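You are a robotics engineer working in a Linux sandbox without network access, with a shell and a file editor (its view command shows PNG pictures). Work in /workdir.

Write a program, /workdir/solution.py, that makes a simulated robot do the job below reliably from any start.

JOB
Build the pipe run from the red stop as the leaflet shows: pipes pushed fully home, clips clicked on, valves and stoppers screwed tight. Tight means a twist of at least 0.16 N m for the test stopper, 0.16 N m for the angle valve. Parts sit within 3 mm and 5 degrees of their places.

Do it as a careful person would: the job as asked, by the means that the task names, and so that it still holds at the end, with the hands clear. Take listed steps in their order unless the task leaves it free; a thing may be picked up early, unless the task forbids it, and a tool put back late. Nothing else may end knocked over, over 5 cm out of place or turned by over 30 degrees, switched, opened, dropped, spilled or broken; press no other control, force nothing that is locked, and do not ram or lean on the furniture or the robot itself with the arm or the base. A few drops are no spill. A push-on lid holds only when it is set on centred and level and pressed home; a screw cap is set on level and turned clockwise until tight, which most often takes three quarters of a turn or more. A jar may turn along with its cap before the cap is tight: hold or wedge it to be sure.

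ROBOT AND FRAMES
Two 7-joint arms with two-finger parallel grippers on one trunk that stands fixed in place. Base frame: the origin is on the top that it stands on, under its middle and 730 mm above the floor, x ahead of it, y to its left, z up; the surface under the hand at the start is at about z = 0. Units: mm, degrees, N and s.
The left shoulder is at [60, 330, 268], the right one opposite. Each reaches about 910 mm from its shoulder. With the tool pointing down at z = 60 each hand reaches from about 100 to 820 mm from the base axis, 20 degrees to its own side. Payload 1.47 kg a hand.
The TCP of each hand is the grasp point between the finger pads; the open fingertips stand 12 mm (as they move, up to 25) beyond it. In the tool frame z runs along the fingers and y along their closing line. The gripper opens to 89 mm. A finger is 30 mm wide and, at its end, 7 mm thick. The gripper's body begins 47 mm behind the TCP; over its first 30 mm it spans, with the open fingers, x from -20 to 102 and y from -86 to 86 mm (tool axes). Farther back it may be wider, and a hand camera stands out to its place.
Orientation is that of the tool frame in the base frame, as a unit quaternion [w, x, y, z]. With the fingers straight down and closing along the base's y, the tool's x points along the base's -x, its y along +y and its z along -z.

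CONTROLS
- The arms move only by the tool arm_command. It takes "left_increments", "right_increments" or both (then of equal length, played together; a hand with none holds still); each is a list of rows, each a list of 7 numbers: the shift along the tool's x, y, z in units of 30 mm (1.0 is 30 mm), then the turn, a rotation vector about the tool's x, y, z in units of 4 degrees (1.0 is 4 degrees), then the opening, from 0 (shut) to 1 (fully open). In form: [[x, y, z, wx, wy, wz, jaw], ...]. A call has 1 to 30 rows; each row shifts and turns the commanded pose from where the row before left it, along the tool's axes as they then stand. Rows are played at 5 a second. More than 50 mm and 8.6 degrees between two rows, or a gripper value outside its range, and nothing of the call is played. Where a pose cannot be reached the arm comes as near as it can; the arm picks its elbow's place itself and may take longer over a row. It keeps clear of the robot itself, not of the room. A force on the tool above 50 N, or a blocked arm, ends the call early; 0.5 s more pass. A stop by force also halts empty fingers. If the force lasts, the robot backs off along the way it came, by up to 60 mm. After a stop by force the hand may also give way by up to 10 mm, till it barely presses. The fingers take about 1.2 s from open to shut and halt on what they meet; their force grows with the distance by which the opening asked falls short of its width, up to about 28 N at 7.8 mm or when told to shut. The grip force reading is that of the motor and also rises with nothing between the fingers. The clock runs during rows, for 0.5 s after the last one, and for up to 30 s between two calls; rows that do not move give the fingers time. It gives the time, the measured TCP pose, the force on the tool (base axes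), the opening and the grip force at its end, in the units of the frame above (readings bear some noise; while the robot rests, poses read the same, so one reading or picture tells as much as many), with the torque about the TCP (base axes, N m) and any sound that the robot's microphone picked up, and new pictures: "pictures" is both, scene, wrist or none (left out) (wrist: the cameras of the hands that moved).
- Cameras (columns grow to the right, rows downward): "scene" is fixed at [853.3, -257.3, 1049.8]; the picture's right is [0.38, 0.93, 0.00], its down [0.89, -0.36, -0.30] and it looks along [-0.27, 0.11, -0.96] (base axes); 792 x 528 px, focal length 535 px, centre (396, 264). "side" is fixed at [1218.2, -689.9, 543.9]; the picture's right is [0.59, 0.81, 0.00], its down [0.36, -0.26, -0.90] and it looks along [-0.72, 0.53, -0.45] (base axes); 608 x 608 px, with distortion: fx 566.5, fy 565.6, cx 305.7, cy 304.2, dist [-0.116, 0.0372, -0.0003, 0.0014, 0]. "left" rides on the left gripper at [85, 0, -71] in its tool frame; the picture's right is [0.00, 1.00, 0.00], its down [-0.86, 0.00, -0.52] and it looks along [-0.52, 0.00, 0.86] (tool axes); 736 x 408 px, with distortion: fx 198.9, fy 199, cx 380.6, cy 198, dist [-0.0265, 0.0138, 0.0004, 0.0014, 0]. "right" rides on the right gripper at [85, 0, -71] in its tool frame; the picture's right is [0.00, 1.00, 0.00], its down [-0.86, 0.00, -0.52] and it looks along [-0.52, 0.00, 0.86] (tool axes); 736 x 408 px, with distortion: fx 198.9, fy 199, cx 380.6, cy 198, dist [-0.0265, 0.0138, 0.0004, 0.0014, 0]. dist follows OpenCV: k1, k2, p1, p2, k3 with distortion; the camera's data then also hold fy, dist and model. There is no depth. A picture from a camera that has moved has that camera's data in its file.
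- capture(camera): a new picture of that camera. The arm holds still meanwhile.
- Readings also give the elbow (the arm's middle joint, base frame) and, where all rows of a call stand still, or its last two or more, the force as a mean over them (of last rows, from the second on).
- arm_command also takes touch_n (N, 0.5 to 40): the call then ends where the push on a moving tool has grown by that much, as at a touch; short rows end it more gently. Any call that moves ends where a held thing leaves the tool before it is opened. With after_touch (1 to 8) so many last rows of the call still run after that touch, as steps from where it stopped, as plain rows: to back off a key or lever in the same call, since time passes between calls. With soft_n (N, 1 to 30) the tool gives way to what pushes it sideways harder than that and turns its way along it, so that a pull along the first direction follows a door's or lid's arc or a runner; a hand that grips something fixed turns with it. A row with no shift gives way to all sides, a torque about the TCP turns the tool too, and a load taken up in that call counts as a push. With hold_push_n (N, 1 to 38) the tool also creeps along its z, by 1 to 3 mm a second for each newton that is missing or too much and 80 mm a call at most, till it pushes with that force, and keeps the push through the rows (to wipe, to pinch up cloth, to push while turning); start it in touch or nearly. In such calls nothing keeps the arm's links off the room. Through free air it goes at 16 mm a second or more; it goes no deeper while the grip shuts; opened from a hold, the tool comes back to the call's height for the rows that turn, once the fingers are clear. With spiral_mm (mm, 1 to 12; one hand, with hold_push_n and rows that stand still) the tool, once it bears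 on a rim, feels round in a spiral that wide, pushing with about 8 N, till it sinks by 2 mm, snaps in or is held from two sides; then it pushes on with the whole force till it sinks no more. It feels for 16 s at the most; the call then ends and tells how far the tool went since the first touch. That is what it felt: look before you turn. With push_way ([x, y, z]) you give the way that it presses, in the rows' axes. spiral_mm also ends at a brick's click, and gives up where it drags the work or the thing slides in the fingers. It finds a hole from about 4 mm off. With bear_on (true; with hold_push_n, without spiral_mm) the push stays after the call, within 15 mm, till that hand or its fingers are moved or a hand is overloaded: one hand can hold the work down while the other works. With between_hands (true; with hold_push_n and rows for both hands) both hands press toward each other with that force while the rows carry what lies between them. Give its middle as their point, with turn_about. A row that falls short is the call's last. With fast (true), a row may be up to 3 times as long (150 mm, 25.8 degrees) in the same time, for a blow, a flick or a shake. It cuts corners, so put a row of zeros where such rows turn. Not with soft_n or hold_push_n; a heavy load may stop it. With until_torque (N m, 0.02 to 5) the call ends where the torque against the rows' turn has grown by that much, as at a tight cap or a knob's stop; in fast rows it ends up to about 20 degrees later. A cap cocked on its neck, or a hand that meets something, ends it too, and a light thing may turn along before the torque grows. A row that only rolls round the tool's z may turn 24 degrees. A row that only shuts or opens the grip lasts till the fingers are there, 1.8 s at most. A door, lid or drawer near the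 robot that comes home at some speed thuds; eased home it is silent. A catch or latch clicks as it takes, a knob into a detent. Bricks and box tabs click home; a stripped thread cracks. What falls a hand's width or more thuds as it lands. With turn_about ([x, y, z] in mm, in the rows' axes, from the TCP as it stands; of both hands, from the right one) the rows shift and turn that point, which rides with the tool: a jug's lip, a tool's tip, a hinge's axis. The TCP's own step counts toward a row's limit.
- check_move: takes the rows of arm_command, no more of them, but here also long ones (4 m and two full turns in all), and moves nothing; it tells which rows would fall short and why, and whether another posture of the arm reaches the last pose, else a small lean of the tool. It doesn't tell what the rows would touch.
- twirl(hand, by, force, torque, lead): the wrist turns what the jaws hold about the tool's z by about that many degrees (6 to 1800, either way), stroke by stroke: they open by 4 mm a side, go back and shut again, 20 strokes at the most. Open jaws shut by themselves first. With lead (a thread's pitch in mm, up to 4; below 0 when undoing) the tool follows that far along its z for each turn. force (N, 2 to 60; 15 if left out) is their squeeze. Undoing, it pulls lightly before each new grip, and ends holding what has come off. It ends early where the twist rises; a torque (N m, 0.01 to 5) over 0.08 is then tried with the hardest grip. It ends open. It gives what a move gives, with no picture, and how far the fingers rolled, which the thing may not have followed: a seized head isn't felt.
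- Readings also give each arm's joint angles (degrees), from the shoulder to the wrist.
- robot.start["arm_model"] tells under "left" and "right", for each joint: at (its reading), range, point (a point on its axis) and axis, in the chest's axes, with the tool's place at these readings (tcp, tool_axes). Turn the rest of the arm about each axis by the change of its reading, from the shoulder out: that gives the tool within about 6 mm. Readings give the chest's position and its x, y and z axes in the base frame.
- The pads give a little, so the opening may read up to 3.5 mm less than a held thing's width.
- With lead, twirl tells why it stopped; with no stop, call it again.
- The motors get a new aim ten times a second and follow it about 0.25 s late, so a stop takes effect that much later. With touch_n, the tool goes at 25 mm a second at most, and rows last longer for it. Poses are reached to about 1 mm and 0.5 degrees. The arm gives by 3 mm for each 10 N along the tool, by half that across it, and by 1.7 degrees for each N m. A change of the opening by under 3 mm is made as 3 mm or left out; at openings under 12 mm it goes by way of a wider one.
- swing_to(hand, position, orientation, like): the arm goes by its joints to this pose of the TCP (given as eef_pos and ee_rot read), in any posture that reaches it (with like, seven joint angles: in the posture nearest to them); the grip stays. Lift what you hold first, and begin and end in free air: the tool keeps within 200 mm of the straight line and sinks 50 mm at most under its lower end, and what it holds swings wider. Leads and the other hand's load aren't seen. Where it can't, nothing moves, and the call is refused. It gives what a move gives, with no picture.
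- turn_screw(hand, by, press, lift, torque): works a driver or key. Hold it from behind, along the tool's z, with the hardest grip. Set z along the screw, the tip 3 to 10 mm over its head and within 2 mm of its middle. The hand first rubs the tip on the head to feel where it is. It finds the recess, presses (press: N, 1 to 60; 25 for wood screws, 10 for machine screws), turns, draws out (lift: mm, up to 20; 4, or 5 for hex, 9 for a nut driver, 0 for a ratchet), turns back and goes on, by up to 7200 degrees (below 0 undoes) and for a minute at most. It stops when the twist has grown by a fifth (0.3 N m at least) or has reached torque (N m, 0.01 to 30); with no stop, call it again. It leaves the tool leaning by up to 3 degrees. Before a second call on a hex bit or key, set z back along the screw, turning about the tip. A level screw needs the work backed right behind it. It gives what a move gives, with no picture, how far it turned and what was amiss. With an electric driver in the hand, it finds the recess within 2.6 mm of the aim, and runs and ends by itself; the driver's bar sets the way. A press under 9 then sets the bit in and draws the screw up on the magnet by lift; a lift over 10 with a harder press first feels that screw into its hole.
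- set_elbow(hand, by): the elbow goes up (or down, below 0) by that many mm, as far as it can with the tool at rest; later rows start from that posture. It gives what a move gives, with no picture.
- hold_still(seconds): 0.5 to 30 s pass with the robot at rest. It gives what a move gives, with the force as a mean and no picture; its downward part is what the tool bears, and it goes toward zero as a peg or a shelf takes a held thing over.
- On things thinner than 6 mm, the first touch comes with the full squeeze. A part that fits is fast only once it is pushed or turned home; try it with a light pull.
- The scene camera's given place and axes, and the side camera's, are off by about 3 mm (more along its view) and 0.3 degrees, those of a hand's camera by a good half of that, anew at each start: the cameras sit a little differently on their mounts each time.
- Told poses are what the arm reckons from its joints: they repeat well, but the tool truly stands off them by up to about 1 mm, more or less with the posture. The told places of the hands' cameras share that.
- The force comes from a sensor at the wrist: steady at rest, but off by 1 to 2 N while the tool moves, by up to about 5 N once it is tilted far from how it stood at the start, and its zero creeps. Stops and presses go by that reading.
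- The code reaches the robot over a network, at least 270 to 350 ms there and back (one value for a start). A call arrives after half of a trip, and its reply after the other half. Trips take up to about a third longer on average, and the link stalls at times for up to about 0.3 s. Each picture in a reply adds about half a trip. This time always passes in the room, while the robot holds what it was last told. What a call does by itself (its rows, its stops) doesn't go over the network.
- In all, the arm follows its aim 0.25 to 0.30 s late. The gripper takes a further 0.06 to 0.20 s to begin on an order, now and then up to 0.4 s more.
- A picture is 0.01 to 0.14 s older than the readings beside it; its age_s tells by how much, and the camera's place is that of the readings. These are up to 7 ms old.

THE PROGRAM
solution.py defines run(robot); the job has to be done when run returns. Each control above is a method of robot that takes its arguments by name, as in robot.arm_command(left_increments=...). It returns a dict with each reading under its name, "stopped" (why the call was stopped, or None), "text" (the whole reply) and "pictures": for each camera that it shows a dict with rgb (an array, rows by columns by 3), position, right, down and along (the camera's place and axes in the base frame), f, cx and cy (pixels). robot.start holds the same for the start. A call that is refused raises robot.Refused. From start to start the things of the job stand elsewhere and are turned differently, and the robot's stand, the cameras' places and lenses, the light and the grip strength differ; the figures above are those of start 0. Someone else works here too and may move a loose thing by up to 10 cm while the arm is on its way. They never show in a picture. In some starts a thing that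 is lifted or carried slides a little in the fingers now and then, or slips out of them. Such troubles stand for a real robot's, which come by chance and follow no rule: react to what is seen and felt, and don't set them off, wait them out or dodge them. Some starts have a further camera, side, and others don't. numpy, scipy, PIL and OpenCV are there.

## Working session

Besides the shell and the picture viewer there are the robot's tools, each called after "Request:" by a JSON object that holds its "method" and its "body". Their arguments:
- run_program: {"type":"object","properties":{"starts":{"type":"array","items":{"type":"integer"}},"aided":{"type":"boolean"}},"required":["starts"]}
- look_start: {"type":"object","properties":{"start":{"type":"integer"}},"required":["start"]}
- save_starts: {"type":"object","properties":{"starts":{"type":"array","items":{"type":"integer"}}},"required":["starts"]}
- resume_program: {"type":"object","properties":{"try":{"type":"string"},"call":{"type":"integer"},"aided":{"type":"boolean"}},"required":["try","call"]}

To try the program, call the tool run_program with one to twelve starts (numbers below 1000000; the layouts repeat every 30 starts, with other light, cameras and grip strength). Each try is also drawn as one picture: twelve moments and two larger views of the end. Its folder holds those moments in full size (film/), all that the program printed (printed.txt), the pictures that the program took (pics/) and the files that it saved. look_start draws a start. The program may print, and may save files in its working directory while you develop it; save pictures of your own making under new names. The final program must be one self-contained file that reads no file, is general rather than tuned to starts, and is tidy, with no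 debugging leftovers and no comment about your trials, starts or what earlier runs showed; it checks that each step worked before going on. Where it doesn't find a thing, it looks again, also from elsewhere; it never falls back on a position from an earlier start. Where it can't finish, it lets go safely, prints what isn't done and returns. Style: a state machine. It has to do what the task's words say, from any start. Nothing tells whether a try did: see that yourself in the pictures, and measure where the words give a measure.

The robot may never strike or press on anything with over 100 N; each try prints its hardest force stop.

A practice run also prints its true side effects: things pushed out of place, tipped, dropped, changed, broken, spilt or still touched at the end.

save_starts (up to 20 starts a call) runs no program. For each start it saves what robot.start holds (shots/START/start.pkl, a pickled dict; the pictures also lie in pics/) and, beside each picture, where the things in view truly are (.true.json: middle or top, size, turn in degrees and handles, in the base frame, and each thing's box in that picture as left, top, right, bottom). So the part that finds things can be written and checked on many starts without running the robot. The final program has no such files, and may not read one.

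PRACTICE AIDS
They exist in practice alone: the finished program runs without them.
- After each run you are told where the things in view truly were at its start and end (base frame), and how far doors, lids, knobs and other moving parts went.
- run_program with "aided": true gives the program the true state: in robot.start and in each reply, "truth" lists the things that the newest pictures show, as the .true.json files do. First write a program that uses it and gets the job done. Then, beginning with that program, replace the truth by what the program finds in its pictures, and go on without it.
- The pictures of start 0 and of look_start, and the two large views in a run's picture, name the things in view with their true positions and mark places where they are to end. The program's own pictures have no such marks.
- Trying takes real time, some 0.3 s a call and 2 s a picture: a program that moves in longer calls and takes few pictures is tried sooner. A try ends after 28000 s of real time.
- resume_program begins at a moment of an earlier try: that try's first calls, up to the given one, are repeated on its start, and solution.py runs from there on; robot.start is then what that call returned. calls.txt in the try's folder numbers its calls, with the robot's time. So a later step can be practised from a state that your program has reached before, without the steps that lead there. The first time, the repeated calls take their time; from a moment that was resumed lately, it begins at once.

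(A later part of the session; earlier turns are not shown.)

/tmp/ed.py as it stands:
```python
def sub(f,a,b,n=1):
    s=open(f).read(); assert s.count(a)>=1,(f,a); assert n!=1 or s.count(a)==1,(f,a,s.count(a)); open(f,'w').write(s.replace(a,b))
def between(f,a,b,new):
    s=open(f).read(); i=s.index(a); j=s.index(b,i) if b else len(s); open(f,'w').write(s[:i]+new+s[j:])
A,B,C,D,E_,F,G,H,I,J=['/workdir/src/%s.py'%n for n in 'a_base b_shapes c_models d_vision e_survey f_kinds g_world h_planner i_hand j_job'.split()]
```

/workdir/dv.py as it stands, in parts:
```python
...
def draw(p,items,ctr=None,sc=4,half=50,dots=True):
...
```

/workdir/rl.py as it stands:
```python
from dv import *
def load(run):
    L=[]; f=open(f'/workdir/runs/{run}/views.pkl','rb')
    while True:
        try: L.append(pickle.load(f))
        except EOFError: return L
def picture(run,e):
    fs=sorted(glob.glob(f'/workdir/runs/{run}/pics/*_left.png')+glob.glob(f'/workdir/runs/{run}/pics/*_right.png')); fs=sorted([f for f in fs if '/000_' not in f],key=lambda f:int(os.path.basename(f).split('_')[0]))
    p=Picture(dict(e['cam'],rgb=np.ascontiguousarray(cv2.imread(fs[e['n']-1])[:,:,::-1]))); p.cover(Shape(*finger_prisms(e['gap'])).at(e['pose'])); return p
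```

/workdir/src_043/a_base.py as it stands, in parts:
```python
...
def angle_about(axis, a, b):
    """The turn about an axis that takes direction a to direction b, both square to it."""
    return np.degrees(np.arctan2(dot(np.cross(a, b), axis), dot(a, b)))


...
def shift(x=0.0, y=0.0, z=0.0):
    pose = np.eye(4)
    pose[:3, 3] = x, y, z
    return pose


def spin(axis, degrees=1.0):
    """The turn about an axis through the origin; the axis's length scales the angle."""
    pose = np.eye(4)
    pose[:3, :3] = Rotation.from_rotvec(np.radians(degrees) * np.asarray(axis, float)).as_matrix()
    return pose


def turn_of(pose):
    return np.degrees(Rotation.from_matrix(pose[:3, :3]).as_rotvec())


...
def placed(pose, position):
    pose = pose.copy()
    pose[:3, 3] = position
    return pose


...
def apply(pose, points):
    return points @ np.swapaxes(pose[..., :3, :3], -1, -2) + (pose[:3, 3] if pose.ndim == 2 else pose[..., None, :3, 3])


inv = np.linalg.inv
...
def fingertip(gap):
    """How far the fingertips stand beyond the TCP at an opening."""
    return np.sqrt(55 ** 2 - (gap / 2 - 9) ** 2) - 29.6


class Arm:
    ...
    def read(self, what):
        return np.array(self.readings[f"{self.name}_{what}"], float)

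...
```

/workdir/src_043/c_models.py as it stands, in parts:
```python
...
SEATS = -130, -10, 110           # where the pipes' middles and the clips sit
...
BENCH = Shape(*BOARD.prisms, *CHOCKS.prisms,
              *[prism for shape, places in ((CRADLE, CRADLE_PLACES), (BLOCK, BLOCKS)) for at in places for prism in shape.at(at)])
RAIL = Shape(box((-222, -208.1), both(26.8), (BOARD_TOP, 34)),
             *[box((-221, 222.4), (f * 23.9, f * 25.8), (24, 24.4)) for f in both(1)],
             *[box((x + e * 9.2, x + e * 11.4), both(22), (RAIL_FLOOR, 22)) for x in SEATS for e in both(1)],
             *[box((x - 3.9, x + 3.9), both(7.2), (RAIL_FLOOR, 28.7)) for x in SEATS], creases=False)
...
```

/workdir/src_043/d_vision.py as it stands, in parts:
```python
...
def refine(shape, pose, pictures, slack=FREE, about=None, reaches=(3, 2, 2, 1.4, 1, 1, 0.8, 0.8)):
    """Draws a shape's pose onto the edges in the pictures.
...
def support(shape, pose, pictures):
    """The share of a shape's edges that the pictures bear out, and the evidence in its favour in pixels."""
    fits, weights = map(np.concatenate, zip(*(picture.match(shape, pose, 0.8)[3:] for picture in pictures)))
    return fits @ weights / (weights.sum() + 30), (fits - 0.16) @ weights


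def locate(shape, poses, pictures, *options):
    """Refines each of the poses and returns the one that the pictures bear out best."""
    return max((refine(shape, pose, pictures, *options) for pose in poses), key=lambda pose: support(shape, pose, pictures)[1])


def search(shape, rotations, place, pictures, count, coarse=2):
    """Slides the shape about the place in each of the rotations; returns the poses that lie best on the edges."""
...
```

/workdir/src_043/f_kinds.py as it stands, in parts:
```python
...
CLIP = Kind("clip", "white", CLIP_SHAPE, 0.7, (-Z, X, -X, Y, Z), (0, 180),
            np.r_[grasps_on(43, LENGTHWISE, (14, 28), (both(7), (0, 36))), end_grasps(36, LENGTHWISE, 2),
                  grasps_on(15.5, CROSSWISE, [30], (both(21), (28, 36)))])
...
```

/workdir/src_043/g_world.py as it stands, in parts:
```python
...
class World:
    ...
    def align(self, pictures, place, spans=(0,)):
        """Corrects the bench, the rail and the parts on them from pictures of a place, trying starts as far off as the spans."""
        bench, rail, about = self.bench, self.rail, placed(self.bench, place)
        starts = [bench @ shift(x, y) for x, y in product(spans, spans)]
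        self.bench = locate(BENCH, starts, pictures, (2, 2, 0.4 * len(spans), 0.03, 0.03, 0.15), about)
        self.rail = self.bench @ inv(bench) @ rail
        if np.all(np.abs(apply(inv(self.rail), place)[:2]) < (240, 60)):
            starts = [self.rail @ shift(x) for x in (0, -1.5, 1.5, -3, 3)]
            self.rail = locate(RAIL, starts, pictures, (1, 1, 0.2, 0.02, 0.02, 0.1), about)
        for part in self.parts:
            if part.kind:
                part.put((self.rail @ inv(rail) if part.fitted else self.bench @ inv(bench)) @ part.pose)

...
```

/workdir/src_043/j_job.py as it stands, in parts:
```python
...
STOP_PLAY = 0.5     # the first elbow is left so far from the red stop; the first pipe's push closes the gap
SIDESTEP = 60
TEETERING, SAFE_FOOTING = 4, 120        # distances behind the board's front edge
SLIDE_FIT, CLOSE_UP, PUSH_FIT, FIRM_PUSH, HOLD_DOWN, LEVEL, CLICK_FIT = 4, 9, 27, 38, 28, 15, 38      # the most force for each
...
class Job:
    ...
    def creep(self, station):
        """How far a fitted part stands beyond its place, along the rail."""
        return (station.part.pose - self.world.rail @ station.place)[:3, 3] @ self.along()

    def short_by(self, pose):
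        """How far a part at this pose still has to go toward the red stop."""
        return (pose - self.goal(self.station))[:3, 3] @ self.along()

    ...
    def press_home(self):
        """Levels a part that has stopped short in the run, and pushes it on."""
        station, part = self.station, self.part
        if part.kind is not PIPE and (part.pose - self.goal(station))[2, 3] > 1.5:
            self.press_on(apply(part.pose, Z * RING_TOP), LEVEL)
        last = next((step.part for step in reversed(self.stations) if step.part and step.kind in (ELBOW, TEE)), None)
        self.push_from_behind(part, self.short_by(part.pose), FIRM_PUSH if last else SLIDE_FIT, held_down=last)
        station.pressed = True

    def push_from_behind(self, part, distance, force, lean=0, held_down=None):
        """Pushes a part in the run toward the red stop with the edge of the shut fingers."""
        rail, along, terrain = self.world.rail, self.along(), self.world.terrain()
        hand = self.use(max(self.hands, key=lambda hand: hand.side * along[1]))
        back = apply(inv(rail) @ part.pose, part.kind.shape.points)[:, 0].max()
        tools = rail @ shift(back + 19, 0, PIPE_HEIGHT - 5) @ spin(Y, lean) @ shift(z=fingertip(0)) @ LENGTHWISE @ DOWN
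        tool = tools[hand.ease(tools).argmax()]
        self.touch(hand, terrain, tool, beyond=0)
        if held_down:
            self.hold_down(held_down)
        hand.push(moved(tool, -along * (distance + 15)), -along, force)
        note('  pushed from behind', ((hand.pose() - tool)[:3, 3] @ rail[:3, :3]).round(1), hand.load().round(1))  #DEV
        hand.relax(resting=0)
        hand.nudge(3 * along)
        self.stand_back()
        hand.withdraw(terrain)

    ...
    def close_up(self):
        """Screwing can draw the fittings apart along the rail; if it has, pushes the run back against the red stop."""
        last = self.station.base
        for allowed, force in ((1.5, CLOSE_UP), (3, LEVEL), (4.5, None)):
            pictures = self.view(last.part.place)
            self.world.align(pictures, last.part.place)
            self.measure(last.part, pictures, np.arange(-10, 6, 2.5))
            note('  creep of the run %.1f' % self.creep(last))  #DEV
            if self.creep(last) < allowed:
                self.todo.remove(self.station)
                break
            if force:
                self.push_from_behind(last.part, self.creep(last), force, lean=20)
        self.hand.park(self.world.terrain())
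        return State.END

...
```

```bash
cd /workdir; export OMP_NUM_THREADS=1 OPENBLAS_NUM_THREADS=1; cat > /tmp/u8.py <<'E'
import sys; sys.path.insert(0,'/workdir')
from rl import *
run='043_start142'; L=load(run); e=L[109]; p=picture(run,e)
bench=placed(spin(Z,90),(535.3,28.2,0)); rail=placed(spin(Z,90),(465.7,27.8,0))
place=np.array([466,18,16.]); about=placed(bench,place)
b=locate(BENCH,[bench],[p],(2,2,.4,.03,.03,.15),about); print('bench',(b-bench)[:3,3].round(1),turn_of(inv(bench)@b).round(2))
r0=b@inv(bench)@rail
for y in (0,-1.5,1.5,-3,3):
    r=locate(RAIL,[r0@shift(x,y) for x in (0,-1.5,1.5,-3,3)],[p],(1,1,.2,.02,.02,.1),about); print(y,'rail',(r-rail)[:3,3].round(1),turn_of(inv(rail)@r).round(2),support(RAIL,r,[p]))
im=cv2.resize(p.rgb[:,:,::-1],None,fx=2,fy=2,interpolation=cv2.INTER_CUBIC)
cv2.imwrite('/tmp/a.png',np.vstack([im,cv2.resize(draw(p,[(RAIL,rail),(BENCH,bench)],place,sc=3,half=245),(1472,1472))[300:1100]]))
E
python /tmp/u8.py
```

```text
bench [ 1.4 -0.7  0. ] [-0.02  0.   -0.07]
0 rail [1.1 0.2 0.2] [-0.02  0.01 -0.07] (np.float64(0.5631614808542129), np.float64(599.7859374918287))
-1.5 rail [ 3.2 -0.5 -0. ] [-0.02  0.01 -0.06] (np.float64(0.3482805531325405), np.float64(281.07283302542766))
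1.5 rail [1.1 0.2 0.2] [-0.02  0.01 -0.08] (np.float64(0.5633382974735819), np.float64(600.0694031152083))
-3 rail [ 3.2 -0.2  0. ] [-0.02  0.01 -0.06] (np.float64(0.34745272145076717), np.float64(280.75517927781357))
3 rail [-1.2  0.3  0.1] [-0.02  0.01 -0.15] (np.float64(0.3758961641750887), np.float64(323.4018968376325))
```

View /tmp/a.png

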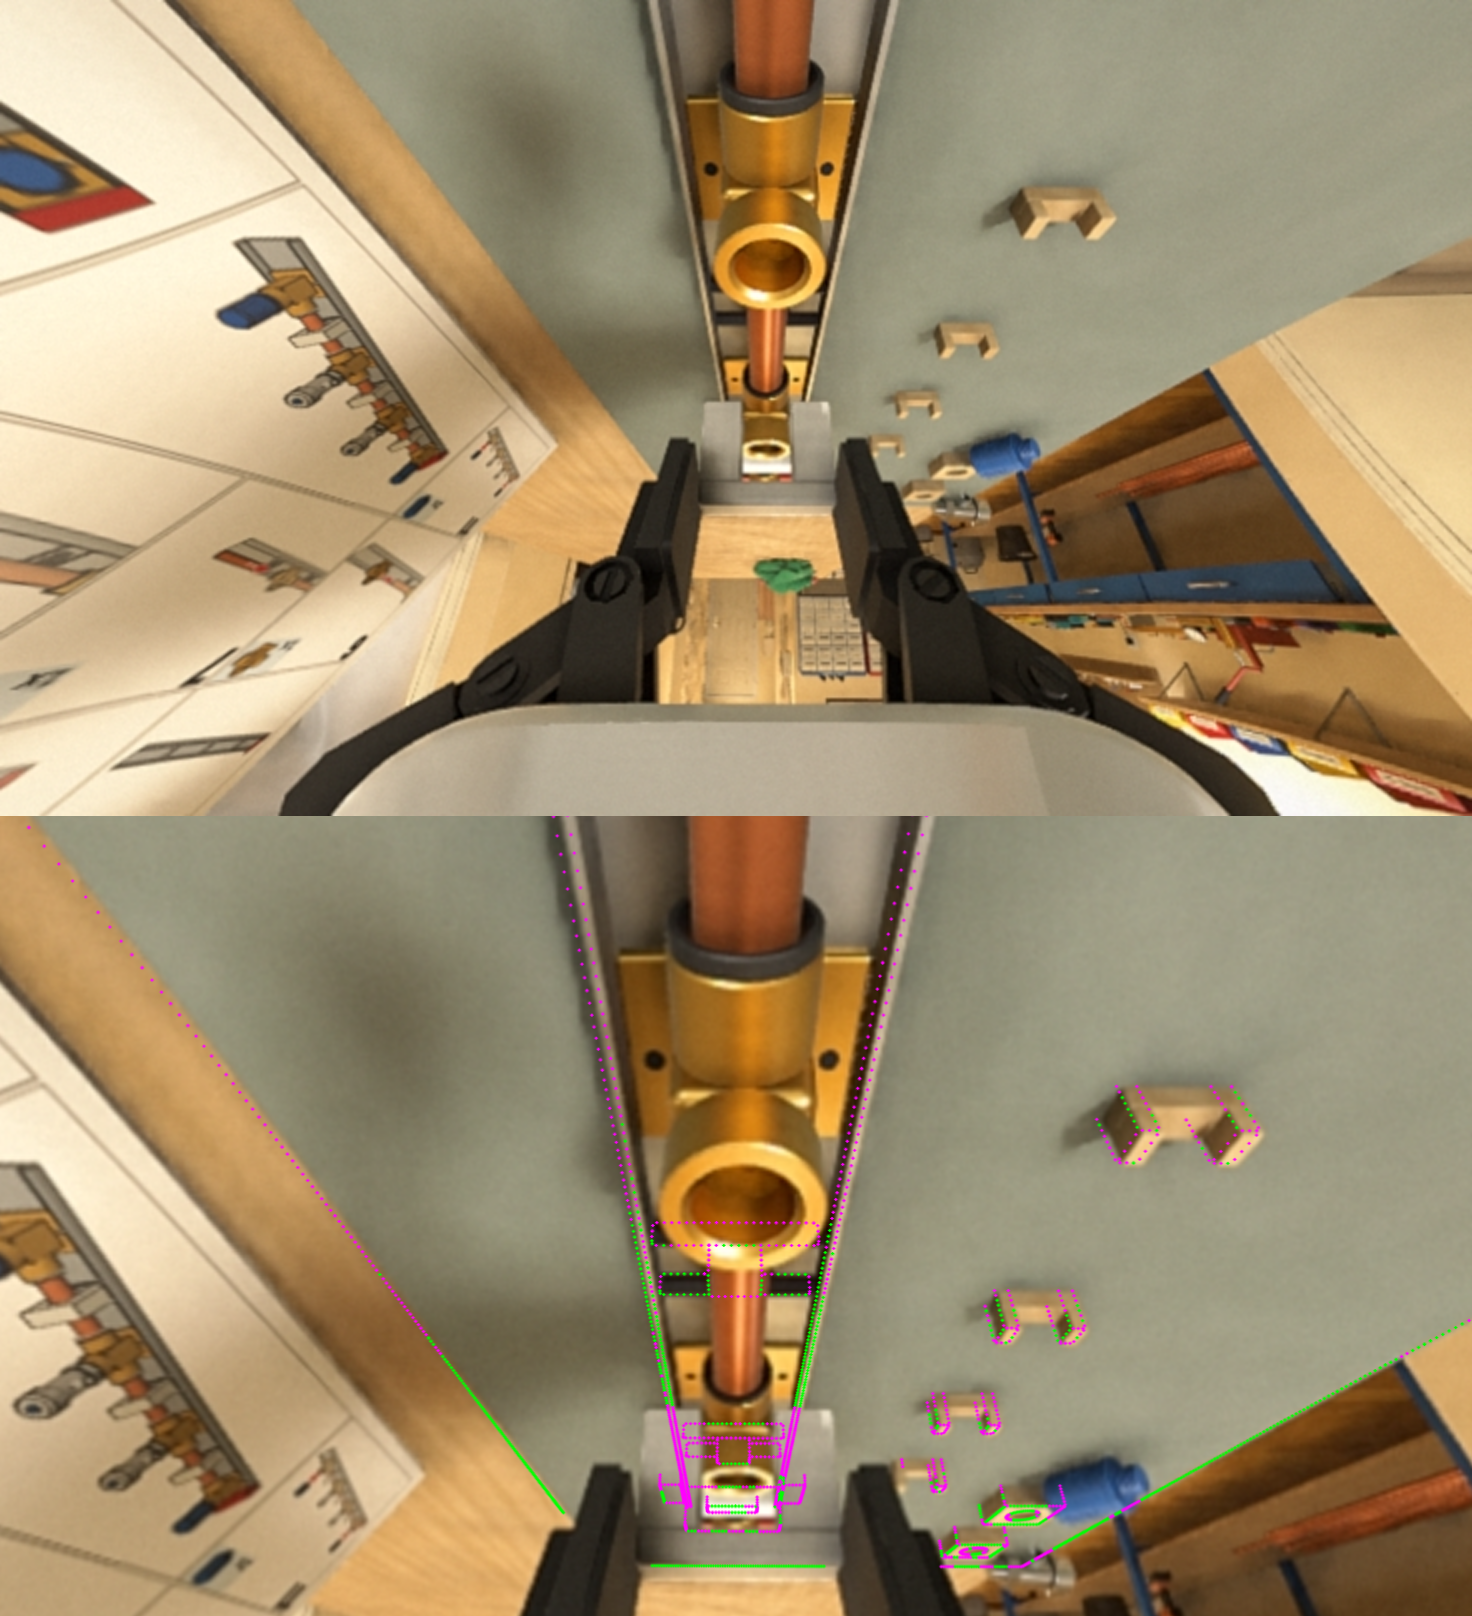

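```bash
cd /workdir; export OMP_NUM_THREADS=1 OPENBLAS_NUM_THREADS=1; cat > /tmp/u9.py <<'E'
import sys,re,time; sys.path.insert(0,'/workdir')
from rl import *
for run in sys.argv[1:]:
    L=load(run); log=open(f'runs/{run}/log.txt').read().split('\n'); out=[]; tr=tb=None; T={}
    for e in L:
        for t in e['truth']:
            if 'rail' in t['name']: tr=t['centre']
            if 'board' in t['name']: tb=t['centre']
        T[e['n']]=(tr,tb)
    for i,l in enumerate(log):
        if l.startswith('SET_DOWN'):
            m=[re.search(r'#(\d+) at \[ *(\d+)\. +(-?\d+)',x) for x in log[i-5:i] if 'in hand' in x]
            if not m or abs(int(m[-1][2])-466)>12: continue
            n=int(m[-1][1]); e=L[n-1]; p=picture(run,e); tr,tb=T[n]
            bench=placed(spin(Z,90),(*tb[:2],0)); rail=placed(spin(Z,90),(*tr[:2],0)); place=np.array([466,int(m[-1][3]),16.]); about=placed(bench,place)
            b=locate(BENCH,[bench],[p],(2,2,.4,.03,.03,.15),about); r0=b@inv(bench)@rail
            t0=time.time(); res=[]
            for y0 in (-1.5,0,1.5):
                r=locate(RAIL,[r0@shift(x,y+y0) for x in (0,-1.5,1.5,-3,3) for y in (0,-2,2)],[p],(1,1,.2,.02,.02,.1),about)
                res.append((apply(inv(b),apply(r,apply(inv(rail),place)))-apply(inv(bench),place))[:2].round(1))
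            out.append('%s: %s %.2f'%(l[9:14],' '.join(map(str,res)),support(RAIL,r,[p])[0]))
    print(run,'%.1fs'%((time.time()-t0)/3)); print('   '+'\n   '.join(out))
E
(python /tmp/u9.py 043_start142 043_start150 > /tmp/o1.txt &  python /tmp/u9.py 043_start139 043_start141 > /tmp/o2.txt; wait); cat /tmp/o1.txt /tmp/o2.txt
```

```text
043_start142 0.5s
   elbow: [-0.7  0.2] [-0.7  0.2] [-0.7  0.2] 0.53
   pipe : [0.6 0.3] [0.6 0.3] [0.6 0.3] 0.68
   tee 1: [-0.6 -0.2] [-0.6 -0.1] [-0.6 -0.1] 0.50
   pipe : [-0.1  0. ] [-0.1  0. ] [-0.1  0. ] 0.65
   tee 2: [0.3 0.8] [0.3 0.8] [0.3 0.8] 0.48
   pipe : [0.7 0.8] [0.7 0.8] [0.7 0.8] 0.59
   elbow: [-0.3 -0.4] [-0.3 -0.4] [-0.5 -0.2] 0.44
   clip : [-0.3 -0.1] [-0.2 -0.1] [-0.2 -0.1] 0.65
   clip : [ 0.6 -0. ] [ 0.6 -0. ] [ 0.6 -0. ] 0.56
   clip : [-0.6 -0.1] [-0.  -0.1] [-0.6 -0.1] 0.57
   clip : [ 0.2 -0. ] [ 0.2 -0. ] [-0.2 -0. ] 0.57
   clip : [1.1 0.1] [1.1 0.1] [1.1 0.1] 0.57
   clip : [2.3 0. ] [2.3 0.1] [2.3 0. ] 0.57
   clip : [ 0.2 -0. ] [ 0.2 -0. ] [ 0.2 -0. ] 0.69
   valve: [-2.8 -0.4] [-2.9 -0.3] [-2.9 -0.3] 0.49
   valve: [-1.1 -0.5] [-1.1 -0.5] [-0.9 -0.5] 0.44
   stopp: [-0.4 -0.2] [-0.7 -0.1] [-0.7 -0.1] 0.30
   stopp: [ 2.5 -0.5] [ 2.5 -0.5] [-0.5 -0.5] 0.64
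043_start150 0.6s
   elbow: [-0.2  0.1] [-0.1  0.1] [-0.1  0.2] 0.55
   pipe : [-0.1  0.1] [-0.1  0.1] [-0.   0.1] 0.45
   tee 1: [-0.4 -0.3] [-0.3 -0.3] [-0.3 -0.3] 0.51
   pipe : [-0.4 -0.2] [-0.4 -0.2] [-0.4 -0.2] 0.63
   tee 2: [0.2 0.5] [0.2 0.6] [0.2 0.7] 0.41
   tee 2: [0.1 0.5] [0.2 0.6] [0.1 0.6] 0.42
   pipe : [0.2 0.5] [0.2 0.5] [0.2 0.5] 0.58
   elbow: [0.4 0.6] [0.5 0.6] [0.3 0.7] 0.42
   clip : [0.3 0.6] [0.3 0.6] [0.3 0.6] 0.47
   clip : [0.9 1.1] [0.9 1.1] [1.  1.1] 0.55
   clip : [ 1.1 -0.1] [ 1.1 -0.1] [ 1.1 -0.1] 0.55
   clip : [ 0.2 -0.1] [ 0.2 -0.1] [ 0.5 -0.1] 0.52
   clip : [ 0.3 -0. ] [ 0.3 -0. ] [ 0.3 -0. ] 0.52
   valve: [-2.  -0.3] [-2.  -0.3] [-2.  -0.3] 0.46
   valve: [ 3.8 -0.3] [ 3.8 -0.4] [ 3.8 -0.3] 0.40
   stopp: [-0.3 -0.4] [-0.3 -0.4] [-0.3 -0.4] 0.31
   stopp: [ 1.7 -0.4] [ 1.7 -0.3] [ 4.1 -0.3] 0.57
043_start139 0.5s
   elbow: [-0.6  0.3] [-0.5  0.3] [-0.7  0.2] 0.56
   pipe : [0.5 0.1] [0.5 0.1] [0.5 0.1] 0.66
   tee 1: [0.8 1. ] [0.8 1. ] [0.8 1. ] 0.60
   pipe : [0.5 0.3] [0.5 0.4] [0.5 0.4] 0.65
   tee 2: [0.  0.8] [0.2 0.7] [0.1 0.6] 0.48
   pipe : [-0.2  0.6] [-0.4  0.6] [-0.2  0.6] 0.53
   elbow: [-0.6 -0.4] [-0.4 -0.5] [-0.5 -0.5] 0.43
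   clip : [-0.8  0.3] [-0.6  0.4] [-0.8  0.3] 0.43
   clip : [ 1.3 -0. ] [1.3 0. ] [1.3 0. ] 0.57
   clip : [-0.  -0.2] [ 0.  -0.2] [-0.  -0.2] 0.50
   valve: [-2.5 -0.4] [-2.5 -0.4] [-2.5 -0.3] 0.47
   valve: [-0.4  0.2] [-0.6  0.2] [-0.6  0.2] 0.46
   stopp: [-3.5 -0.4] [-0.  -0.4] [-0.  -0.4] 0.58
   stopp: [2.8 0. ] [2.8 0. ] [2.8 0.1] 0.59
043_start141 0.5s
   elbow: [-0.2  0.1] [-0.3  0.1] [-0.3  0.2] 0.48
   pipe : [ 0.5 -0. ] [ 0.5 -0. ] [ 0.5 -0.1] 0.68
   tee 1: [-0.7  0.7] [-0.7  0.8] [-0.7  0.8] 0.48
   pipe : [-0.6  0.7] [-0.6  0.7] [-0.6  0.7] 0.67
   tee 2: [-0.5  0.9] [-0.5  1.1] [-0.5  1.2] 0.45
   pipe : [0.3 0.4] [0.5 0.4] [0.5 0.4] 0.62
   elbow: [ 0.4 -0.1] [ 0.4 -0.1] [ 0.2 -0.1] 0.41
   clip : [-0.2 -0.2] [-0.2 -0.2] [-0.2 -0.2] 0.45
   clip : [-0.2 -0.7] [-0.2 -0.7] [-0.2 -0.7] 0.57
   clip : [-3.  -1.4] [-2.9 -1.4] [-3.  -1.4] 0.47
   valve: [-2.7 -0.2] [-2.7 -0.1] [-2.8 -0.1] 0.47
   valve: [ 3.  -0.5] [ 3.  -0.5] [ 0.4 -0.5] 0.45
   stopp: [-2.8 -0.3] [-2.8 -0.3] [-2.8 -0.3] 0.57
   stopp: [ 3.6 -0.2] [ 3.6 -0.2] [ 3.6 -0.1] 0.62
```

```bash
cd /workdir; export OMP_NUM_THREADS=1 OPENBLAS_NUM_THREADS=1; cat > /tmp/u10.py <<'E'
import sys,re,time; sys.path.insert(0,'/workdir')
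from rl import *
for run in sys.argv[1:]:
    L=load(run); log=open(f'runs/{run}/log.txt').read().split('\n'); tr=tb=None; T={}
    for e in L:
        for t in e['truth']:
            if 'rail' in t['name']: tr=t['centre']
            if 'board' in t['name']: tb=t['centre']
        T[e['n']]=(tr,tb)
    for i,l in enumerate(log):
        if l.startswith('SET_DOWN clip'):
            m=[re.search(r'#(\d+) at \[ *(\d+)\. +(-?\d+).*err \[(.*?)\]',x) for x in log[i-5:i] if 'in hand firm' in x]
            if not m or not m[-1] or abs(int(m[-1][2])-466)>12: continue
            n=int(m[-1][1]); e=L[n-1]; p=picture(run,e); tr,tb=T[n]; err=np.array(m[-1][4].split(),float)
            bench=placed(spin(Z,90),(*tb[:2],0)); rail=placed(spin(Z,90),(*tr[:2],0)); place=np.array([466,int(m[-1][3]),16.]); about=placed(bench,place)
            b=locate(BENCH,[bench],[p],(2,2,.4,.03,.03,.15),about); r0=b@inv(bench)@rail; own=apply(inv(rail),place)
            r=locate(RAIL,[r0@shift(x,y) for x in (0,-1.5,1.5,-3,3) for y in (0,-2,2)],[p],(1,1,.2,.02,.02,.1),about)
            r2=locate(RAIL,[r0@shift(0,y) for y in (0,-2,2)],[p],(.4,1,.2,.02,.02,.1),about)
            print(run,l[9:15],*['%.2f'%(apply(x,own)-place-err)[1] for x in (r0,r,r2)],*['%.2f'%(apply(x,own)-place-err)[0] for x in (r0,r,r2)],log[i+1].split()[1])
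E
R=($(ls runs | grep '^04[23]')); (python /tmp/u10.py ${R[@]:0:12} > /tmp/o1.txt &  python /tmp/u10.py ${R[@]:12} > /tmp/o2.txt; wait); cat /tmp/o1.txt /tmp/o2.txt > /tmp/o.txt; python - <<'E'
import numpy as np
R=[l.split() for l in open('/tmp/o.txt')]
for k in '123':
    a=np.array([r[3:10] for r in R if r[2]==k],float); print(k,len(a),'mean',a.mean(0).round(2),'rms',np.sqrt((a**2).mean(0)).round(2),'max',np.abs(a).max(0))
for r in R:
    if max(abs(float(x)) for x in r[3:6])>1.8 or float(r[9])>4: print(*r)
E
```

```text
1 27 mean [ 0.12 -0.07  0.09  0.03 -0.19 -0.19  2.57] rms [0.52 0.56 0.49 0.89 0.61 0.6  3.56] max [ 1.25  1.13  1.24  1.87  1.75  1.69 11.  ]
2 32 mean [-0.36 -0.18 -0.33  0.15 -0.06 -0.05  3.73] rms [0.88 0.75 0.8  0.61 0.43 0.43 5.01] max [ 2.31  1.94  2.1   1.43  1.28  1.25 10.6 ]
3 26 mean [ 0.02 -0.21  0.01 -0.05  0.04  0.04  2.6 ] rms [0.6  1.56 0.69 0.74 0.35 0.36 3.38] max [ 1.34  3.49  1.98  1.7   0.76  0.81 10.5 ]
042_start104 clip 2 -1.09 -0.51 -0.79 0.73 0.38 0.38 9.9
042_start110 clip 1 -0.27 0.12 0.02 -1.06 -0.95 -0.95 5.2
042_start110 clip 1 -0.59 -0.16 -0.32 -1.21 -1.43 -1.42 9.1
042_start110 clip 1 -0.73 -0.22 -0.38 -1.46 -1.75 -1.69 4.4
042_start110 clip 2 0.64 0.23 0.56 -0.82 -0.83 -0.79 10.6
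042_start110 clip 2 1.01 0.58 0.72 -0.19 -0.24 -0.25 9.7
042_start124 clip 3 0.53 1.95 0.55 -1.24 -0.75 -0.75 2.4
042_start131 clip 3 -0.66 -3.28 -0.77 0.91 -0.13 -0.15 0.6
042_start132 clip 2 0.39 0.40 0.31 0.83 -0.21 -0.21 9.0
042_start134 clip 2 -1.20 -1.94 -1.81 0.48 0.47 0.48 -0.0
042_start134 clip 3 -1.27 -2.51 -1.98 0.96 0.76 0.81 -0.2
042_start135 clip 3 0.33 -1.19 0.16 -0.17 0.32 0.28 7.0
042_start135 clip 3 1.34 3.49 1.27 -0.17 0.20 0.21 10.5
043_start138 clip 3 0.49 -1.88 0.39 0.35 0.50 0.50 2.5
043_start141 clip 3 0.44 -2.48 0.28 -1.70 -0.34 -0.35 2.6
043_start142 clip 2 -0.93 -0.36 -0.96 0.23 0.25 0.25 8.9
043_start142 clip 2 0.19 0.19 0.03 0.46 0.59 0.59 9.4
043_start142 clip 2 0.21 0.40 0.12 0.16 0.19 0.19 9.8
043_start142 clip 2 -1.04 0.05 -0.89 0.40 0.30 0.31 5.0
043_start142 clip 2 -2.31 -0.02 -2.10 -0.24 -0.29 -0.29 0.7
043_start143 clip 3 -0.56 -2.40 -0.71 1.28 0.36 0.36 3.2
043_start145 clip 1 0.53 0.62 0.68 -0.72 -0.21 -0.18 4.9
043_start145 clip 1 -0.94 -0.64 -0.73 -0.38 0.27 0.27 11.0
043_start150 clip 2 -1.65 -0.73 -0.93 0.96 -0.13 -0.12 5.4
043_start150 clip 3 -0.56 -0.37 -0.32 0.15 0.21 0.22 5.7
```

```bash
cd /workdir; for s in "elbow 2" "clip 1" "clip 2" "clip 3"; do echo -n "$s: "; for r in runs/04[0-3]*; do grep -A3 "VERIFY $s" $r/log.txt | grep "verify plain" | tail -1 | sed -E 's/.*plain [0-9.]+ \[ *(-?[0-9.]+).*/\1/' | tr '\n' ' '; done; echo; done
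```

```text
elbow 2: -0.4 -1. -0.4 -0.3 -0.4 -0.4 -1.1 -1.6 -0.3 -0.2 0.2 -0.6 -1. -0.4 -1.6 -0.9 -0.3 -0.3 -0.8 -0.5 -0.5 -0.3 -0.3 -0.4 -0.4 -0.5 -0.2 0.5 -0.4 -0.3 -0.2 0.5 0. -0.5 
clip 1: -0.5 0.3 0.1 -0.1 0. -0.1 -0.3 0.1 -0. 0.8 -0.3 -0.5 0.2 0.1 0.4 0. -0.2 0.1 -0.6 -0.3 -0.2 -0.1 -0.3 -0. 0.1 0.4 -0.3 0.1 0.3 0.4 0.3 -0. 0.3 -0.1 
clip 2: 0.1 0.8 -0.5 0.2 -0.2 0.4 0.6 0.1 0.2 0.2 0. 0.1 0.6 0. 0.2 -0.4 -1. 0.1 -0.4 0.3 -0.2 -0.3 0.5 0.2 -0.5 -0.6 -0.3 -0.4 0.2 -0.3 -0. 0.3 0.2 0.2 
clip 3: -0.5 -0.3 -0.3 -0.1 -0.4 0.1 -0.1 -0.5 -0.4 -0.2 -0.6 -0.5 -0.4 -0.4 -0.1 -0.1 -0.4 -0.2 -0.7 -0.2 -0.4 -0.3 -0.1 -0. -0.3 -0.7 -0.6 -0.3 -0.1 -0.1 -0.3 -0.6 -0.5 -0.4 grep: runs/041_start124/log.txt: No such file or directory
grep: runs/041_start124/log.txt: No such file or directory
grep: runs/041_start124/log.txt: No such file or directory
grep: runs/041_start124/log.txt: No such file or directory
```

```bash
cd /workdir; cat > /tmp/e1.py <<'E'
exec(open('/tmp/ed.py').read())
sub(G,'''            starts = [self.rail @ shift(x) for x in (0, -1.5, 1.5, -3, 3)]
            self.rail = locate(RAIL, starts, pictures, (1, 1, 0.2, 0.02, 0.02, 0.1), about)
''','''            open_seats = len(SEATS) - sum(part.fitted and part.kind is CLIP for part in self.parts)
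            lengthwise = open_seats * len(pictures) > 1     # without a good sight of them, it goes with the bench that way
            starts = [self.rail @ shift(x, y) for x, y in product((0, -1.5, 1.5, -3, 3) if lengthwise else [0], (0, -2, 2))]
            self.rail = locate(RAIL, starts, pictures, (lengthwise, 1, 0.2, 0.02, 0.02, 0.1), about)
''')
sub(J,'''self.push_from_behind(part, self.short_by(part.pose), FIRM''','''self.push_from_behind(part, self.short_by(part.pose) + 15, FIRM''')
sub(J,'''    def push_from_behind(self, part, distance, force, lean=0, held_down=None):
        """Pushes a part in the run toward the red stop with the edge of the shut fingers."""''','''    def push_from_behind(self, part, stroke, force, lean=0, held_down=None):
        """Pushes a part in the run toward the red stop with the edge of the shut fingers, up to a stroke or a force."""''')
sub(J,'''-along * (distance + 15)), -along''','''-along * stroke), -along''')
sub(J,'''for allowed, force in ((1.5, CLOSE_UP), (3, LEVEL), (4.5, None)):''','''for allowed, force in ((2, CLOSE_UP), (2.5, LEVEL), (4, None)):''')
sub(J,'''np.arange(-10, 6, 2.5))''','''np.arange(-7.5, 6, 2.5))''')
sub(J,'''self.push_from_behind(last.part, self.creep(last), force, lean=20)''','''self.push_from_behind(last.part, RUN_UP + self.creep(last) - RUN_PLAY, force, lean=20)''')
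sub(J,'''SIDESTEP = 60
''','''RUN_PLAY = 0.8      # how much longer the run is at ease than when it is pressed against the red stop
RUN_UP = 11.5       # how far behind the last elbow's body the leaning fingers are set down
SIDESTEP = 60
''')
E
python /tmp/e1.py; grep -n "slid too far" -B16 -A14 runs/043_start145/log.txt | cut -c1-200 | head -90; grep -c "slid too far" runs/04*/log.txt
```

```text
199-  ! right heard: snap @1232
200-  pressed -1.5 [-2.8 -0.8 17.4] snaps 1
201-VERIFY clip 1 @1236/2286
202-  verify plain 0.65 [ 0.4  0.1 -0.3] [ 0.4 -0.7  1.3] #81 at [ 467. -153.   34.] err [0.6 0.5 0.3] tilt 1/0
203-FIND clip 2 @1249/2303
204-  recognise white clip plain 0.98 ev 833  #84 at [ 669. -142.   21.] err [ 0.  -0.2  0.8] tilt 92/90
205-PLAN clip 2 @1264/2319
206-  hop clip right cost 19.3 final False width 43 lean 0 -> 0 [-18.   0.  14.] to [576. -40.  20.]
207-PICK clip 2 @1264/2324
208-  part moved [-0.1 -0.2 -0.2]
209-  hover plain 0.87 [-0.1 -0.   0. ] leeway 6.0 #85 at [ 669. -142.   21.] err [-0.2 -0.3  0.6] tilt 90/90
210-  gap 42.7 [0.2 0.  0. ] 27.7
211-  drawn in 18 [-73.   0.  -0.] [ 1.   0.2 -0. ]
212-CARRY clip 2 @1291/2353
213-  in hand firm plain 0.59 ev 102 [-0.2  0.2  0. ] [ 0.1 -0.7  0.2] #86 at [576. -22.  78.] err [ 0.1 -0.2 -0.1] tilt 91/90
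214-  in hand slid plain 0.77 ev 169 [0.6 0.4 2.9] [  0.3 -33.1   0.5] #86 at [576. -24.  74.] err [ 0.3 -2.1 -4.5] tilt 124/90
215:SETBACK the clip slid too far in the fingers @1297/2364
216-RECOVER clip 2 @1297/2364
217-CARRY clip 2 @1299/2366
218-  in hand firm plain 0.71 ev 150 [ 0.2 -0.1 -0. ] [ 0.1 -0.   0.3] #87 at [ 668. -144.   85.] err [-1.  -1.6 -4.1] tilt 123/90
219-  in hand slid plain 0.74 ev 158 [ 0.6 -0.4 -0.6] [0.1 0.3 0.3] #87 at [ 668. -143.   85.] err [-0.9 -1.2 -3.5] tilt 123/90
220-  target moved [-0.5  0.3 -0.3]
221-SET_DOWN clip 2 @1305/2376
222-  landed 0.7 [ 0.2 -0.3  0.5] [0.4 0.4]
223-FIND clip 2 @1320/2397
224-  recognise white clip plain 1.03 ev 852  #90 at [ 669. -142.   21.] err [0.1 0.2 0.9] tilt 92/90
225-PLAN clip 2 @1330/2409
226-  hop clip right cost 20.6 final False width 43 lean 0 -> 0 [-18.   0.  14.] to [576. -40.  20.]
227-PICK clip 2 @1330/2412
228-  part moved [0.5 0.6 0.2]
229-  hover plain 0.98 [-0.4  0.  -0. ] leeway 6.0 #91 at [ 669. -141.   21.] err [0.2 0.9 1.1] tilt 90/90
230-  gap 42.7 [ 0.  -0.1  0.5] 27.2
231-  drawn in 18 [-73.  -0.  -0.] [ 0.9  0.1 -0.1]
232-CARRY clip 2 @1357/2440
233-  in hand firm plain 0.55 ev 89 [-0.5  0.1 -0.1] [0.1 0.  0.2] #92 at [576. -22.  78.] err [0.6 0.7 1.5] tilt 90/90
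234-  in hand slid plain 0.73 ev 157 [0.  0.3 2.9] [  0.3 -33.5   0.3] #92 at [576. -24.  73.] err [ 0.8 -1.4 -3.1] tilt 124/90
235:SETBACK the clip slid too far in the fingers @1363/2452
236-RECOVER clip 2 @1363/2452
237-CARRY clip 2 @1365/2454
238-  in hand firm plain 0.69 ev 143 [ 0.  -0.3 -0. ] [ 0.1 -0.1  0.1] #93 at [ 668. -144.   87.] err [-1.4 -0.9 -3.3] tilt 123/90
239-  in hand slid plain 0.69 ev 142 [-0.2 -0.4  0.3] [ 0.3 -0.4  0.1] #93 at [ 667. -144.   86.] err [-1.7 -1.  -3.6] tilt 124/90
240-  target moved [-0.4 -0.5 -0.6]
241-SET_DOWN clip 2 @1370/2464
242-  landed 0.7 [-0.1  0.   0.7] [-0.   0.5]
243-FIND clip 2 @1386/2485
244-  recognise white clip plain 0.97 ev 836  #96 at [ 669. -142.   21.] err [-0.2 -0.4  0.9] tilt 92/90
245-PLAN clip 2 @1397/2497
246-  hop clip right cost 22.5 final False width 43 lean 0 -> 0 [25.  0. 14.] to [ 570. -137.   20.]
247-PICK clip 2 @1397/2500
248-  part moved [-0.2  0.  -0.3]
249-  hover plain 0.94 [ 0.2  0.1 -0. ] leeway 6.0 #97 at [ 669. -142.   21.] err [-0.2 -0.3  0.6] tilt 90/90
runs/040_start104/log.txt:0
runs/040_start110/log.txt:0
runs/040_start114/log.txt:0
runs/040_start118/log.txt:0
runs/040_start119/log.txt:0
runs/040_start121/log.txt:0
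runs/040_start124/log.txt:0
runs/040_start125/log.txt:0
runs/040_start126/log.txt:0
runs/040_start127/log.txt:0
runs/040_start128/log.txt:0
runs/040_start129/log.txt:0
runs/042_start104/log.txt:0
runs/042_start110/log.txt:0
runs/042_start124/log.txt:0
runs/042_start127/log.txt:0
runs/042_start130/log.txt:0
runs/042_start131/log.txt:0
runs/042_start132/log.txt:0
runs/042_start133/log.txt:1
runs/042_start134/log.txt:0
runs/042_start135/log.txt:0
runs/042_start136/log.txt:0
runs/042_start137/log.txt:0
runs/043_start132/log.txt:0
runs/043_start136/log.txt:0
runs/043_start138/log.txt:0
runs/043_start139/log.txt:0
runs/043_start141/log.txt:0
runs/043_start142/log.txt:0
runs/043_start143/log.txt:0
runs/043_start145/log.txt:2
runs/043_start146/log.txt:0
runs/043_start147/log.txt:0
runs/043_start150/log.txt:0
runs/043_start152/log.txt:0
```

```bash
cd /workdir; export OMP_NUM_THREADS=1 OPENBLAS_NUM_THREADS=1; cat src/b_shapes.py; cat > /tmp/u11.py <<'E'
import sys; sys.path.insert(0,'/workdir')
from rl import *
run='043_start145'; L=load(run); e=L[85]; p=picture(run,e); tool=e['pose']; print(tool.round(2),e['gap'])
t=[t for t in e['truth'] if 'clip' in t['name']]; print(t)
g=CLIP.grasps; k=np.flatnonzero((np.abs(g['pose'][:,:3,3]-(-18,0,14)).max(1)<.6)&(g['width']==43)); ims=[]
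for gp in g['pose'][k]:
    pose=tool@inv(gp); pads=tool@shift(z=fingertip(e['gap'])-9)
    if np.linalg.norm(apply(pose,CLIP.shape.middle)-(576,-22,78))>3: continue
    firm=refine(CLIP.shape,pose,[p],(0.6,0.4,0.6,0.7,1,1),pads)
    plumb = pads @ spin(Y, angle_about(pads[:3, 1], pads[:3, 2], -Z))
    starts = [plumb @ shift(z=sag) @ spin(Y, turn) @ inv(plumb) @ firm for sag, turn in product((0, 4, 8), range(-24, 25, 8))]
    slid = locate(CLIP.shape, starts, [p], (0.8, 0.4, 3, 0.7, 8, 1), plumb)
    print(support(CLIP.shape,firm,[p]),support(CLIP.shape,slid,[p]))
    c=apply(pose,CLIP.shape.middle)
    ims=[draw(p,[(CLIP.shape,firm)],c,sc=5,half=55,dots=False),draw(p,[(CLIP.shape,firm)],c,sc=5,half=55),draw(p,[(CLIP.shape,slid)],c,sc=5,half=55)]
cv2.imwrite('/tmp/a.png',np.hstack(ims))
E
python /tmp/u11.py
```

```text
# ------------------------------------------------------------------- shapes

class Shape:
    """A body made of convex prisms, each an outline drawn out along the z of a pose."""

    def __init__(self, *prisms, creases=True):
        self.prisms = prisms
        edges, planes = zip(*(self.describe(prism) for prism in prisms))
        edges = list(map(np.concatenate, zip(*edges)))
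        self.normals, self.offsets = map(np.concatenate, zip(*planes))
        self.first = np.cumsum([0] + [len(offsets) for _, offsets in planes[:-1]])
        bare = (self.outside(edges[0]) < 0.01).sum(1) == 1
        self.points, self.tangents, self.face, self.other_face, self.sharp, self.length = (e[bare] for e in edges)
        self.sharp &= creases
        self.middle = (self.points.min(0) + self.points.max(0)) / 2

    @staticmethod
    def describe(prism):
        """Points along a prism's edges, with the faces that meet there, and its planes."""
        bottom, top = np.split(corners(prism), 2)
        count = len(top)
        up = np.tile(prism[3][:3, 2], (count, 1))
        sides = unit(np.cross(np.roll(bottom, -1, 0) - bottom, up))
        starts = np.vstack([bottom, top, bottom])
        ways = np.vstack([np.roll(bottom, -1, 0), np.roll(top, -1, 0), top]) - starts
        lengths = np.linalg.norm(ways, axis=1)
        pieces = np.int32(lengths / 2.03) + 1
        edge = np.repeat(np.arange(3 * count), pieces)
        share = np.concatenate([(np.arange(n) + 0.5) / n for n in pieces])
        edges = (starts[edge] + ways[edge] * share[:, None], unit(ways)[edge], np.tile(sides, (3, 1))[edge],
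                 np.vstack([-up, up, np.roll(sides, 1, 0)])[edge], (edge < 2 * count) | (count < 9),
                 (lengths / pieces)[edge])
        normals = np.vstack([sides, -up[0], up[0]])
        return edges, (normals, dot(normals, np.vstack([bottom, bottom[0], top[0]])))

    def at(self, pose):
        """The prisms, carried to a pose."""
        return [(outline, low, high, pose @ own) for outline, low, high, own in self.prisms]

    def outside(self, points):
        """About how far each point lies outside each prism."""
        return np.maximum.reduceat(points @ self.normals.T - self.offsets, self.first, axis=1)

    def exit(self, points, ways):
        """How far along each ray it last leaves the body; minus infinity where it misses."""
        slope = (ways @ self.normals.T).astype(np.float32) + np.float32(1e-7)
        reach = (self.offsets - 0.1 - points @ self.normals.T).astype(np.float32) / slope
        enters = np.maximum.reduceat(np.where(slope < 0, reach, -np.inf), self.first, axis=1)
        leaves = np.minimum.reduceat(np.where(slope > 0, reach, np.inf), self.first, axis=1)
        return np.where(leaves > enters, leaves, -np.inf).max(1)

    def edges(self, pose, eye):
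        """The outline and creases that show from the eye: points, tangents and the lengths they stand for."""
        ways = apply(inv(pose), eye) - self.points
        front, other_front = dot(self.face, ways) > 0, dot(self.other_face, ways) > 0
        shown = np.flatnonzero((front ^ other_front) | (front & self.sharp))
        shown = shown[self.exit(self.points[shown], unit(ways[shown])) < 0]
        return apply(pose, self.points[shown]), self.tangents[shown] @ pose[:3, :3].T, self.length[shown]


def corners(prism):
    outline, low, high, pose = prism
    return apply(pose, np.vstack([np.c_[outline, np.full(len(outline), z)] for z in (low, high)]))


def box(xs, ys, zs):
    (x0, x1), (y0, y1) = sorted(xs), sorted(ys)
    return np.array([(x0, y0), (x1, y0), (x1, y1), (x0, y1)], float), min(zs), max(zs), np.eye(4)


def rod(radius, low, high, pose=np.eye(4), sides=24):
    angles = np.arange(sides) * 2 * np.pi / sides
    return radius * np.c_[np.cos(angles), np.sin(angles)], low, high, pose


def bore(radius, mouth, pose=np.eye(4)):
    """The rim of a hole in a face."""
    return rod(radius, mouth - 1, mouth + 0.02, pose)


def both(half):
    return -half, half
[[  0.     1.    -0.   575.9 ]
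 [  1.    -0.    -0.01 -25.7 ]
 [ -0.01   0.    -1.    96.9 ]
 [  0.     0.     0.     1.  ]] 42.7
[{'name': 'pipe clip', 'centre': [576.0, -22.0, 78.0], 'size': [16.0, 43.0, 36.0], 'yaw': 124.0, 'tilt': 90, 'foot_top_z': [69.0, 86.0]}, {'name': 'pipe clip', 'centre': [466.0, -153.0, 34.0], 'size': [16.0, 43.0, 36.0], 'yaw': -89.0, 'tilt': 0, 'foot_top_z': [16.0, 52.0]}, {'name': 'pipe clip', 'centre': [701.0, 260.0, 20.0], 'size': [16.0, 43.0, 36.0], 'yaw': 60.0, 'tilt': 90, 'foot_top_z': [12.0, 28.0]}]
(np.float64(0.41319582324039905), np.float64(101.37934768485202)) (np.float64(0.5475632296685068), np.float64(171.84007913057332))
```

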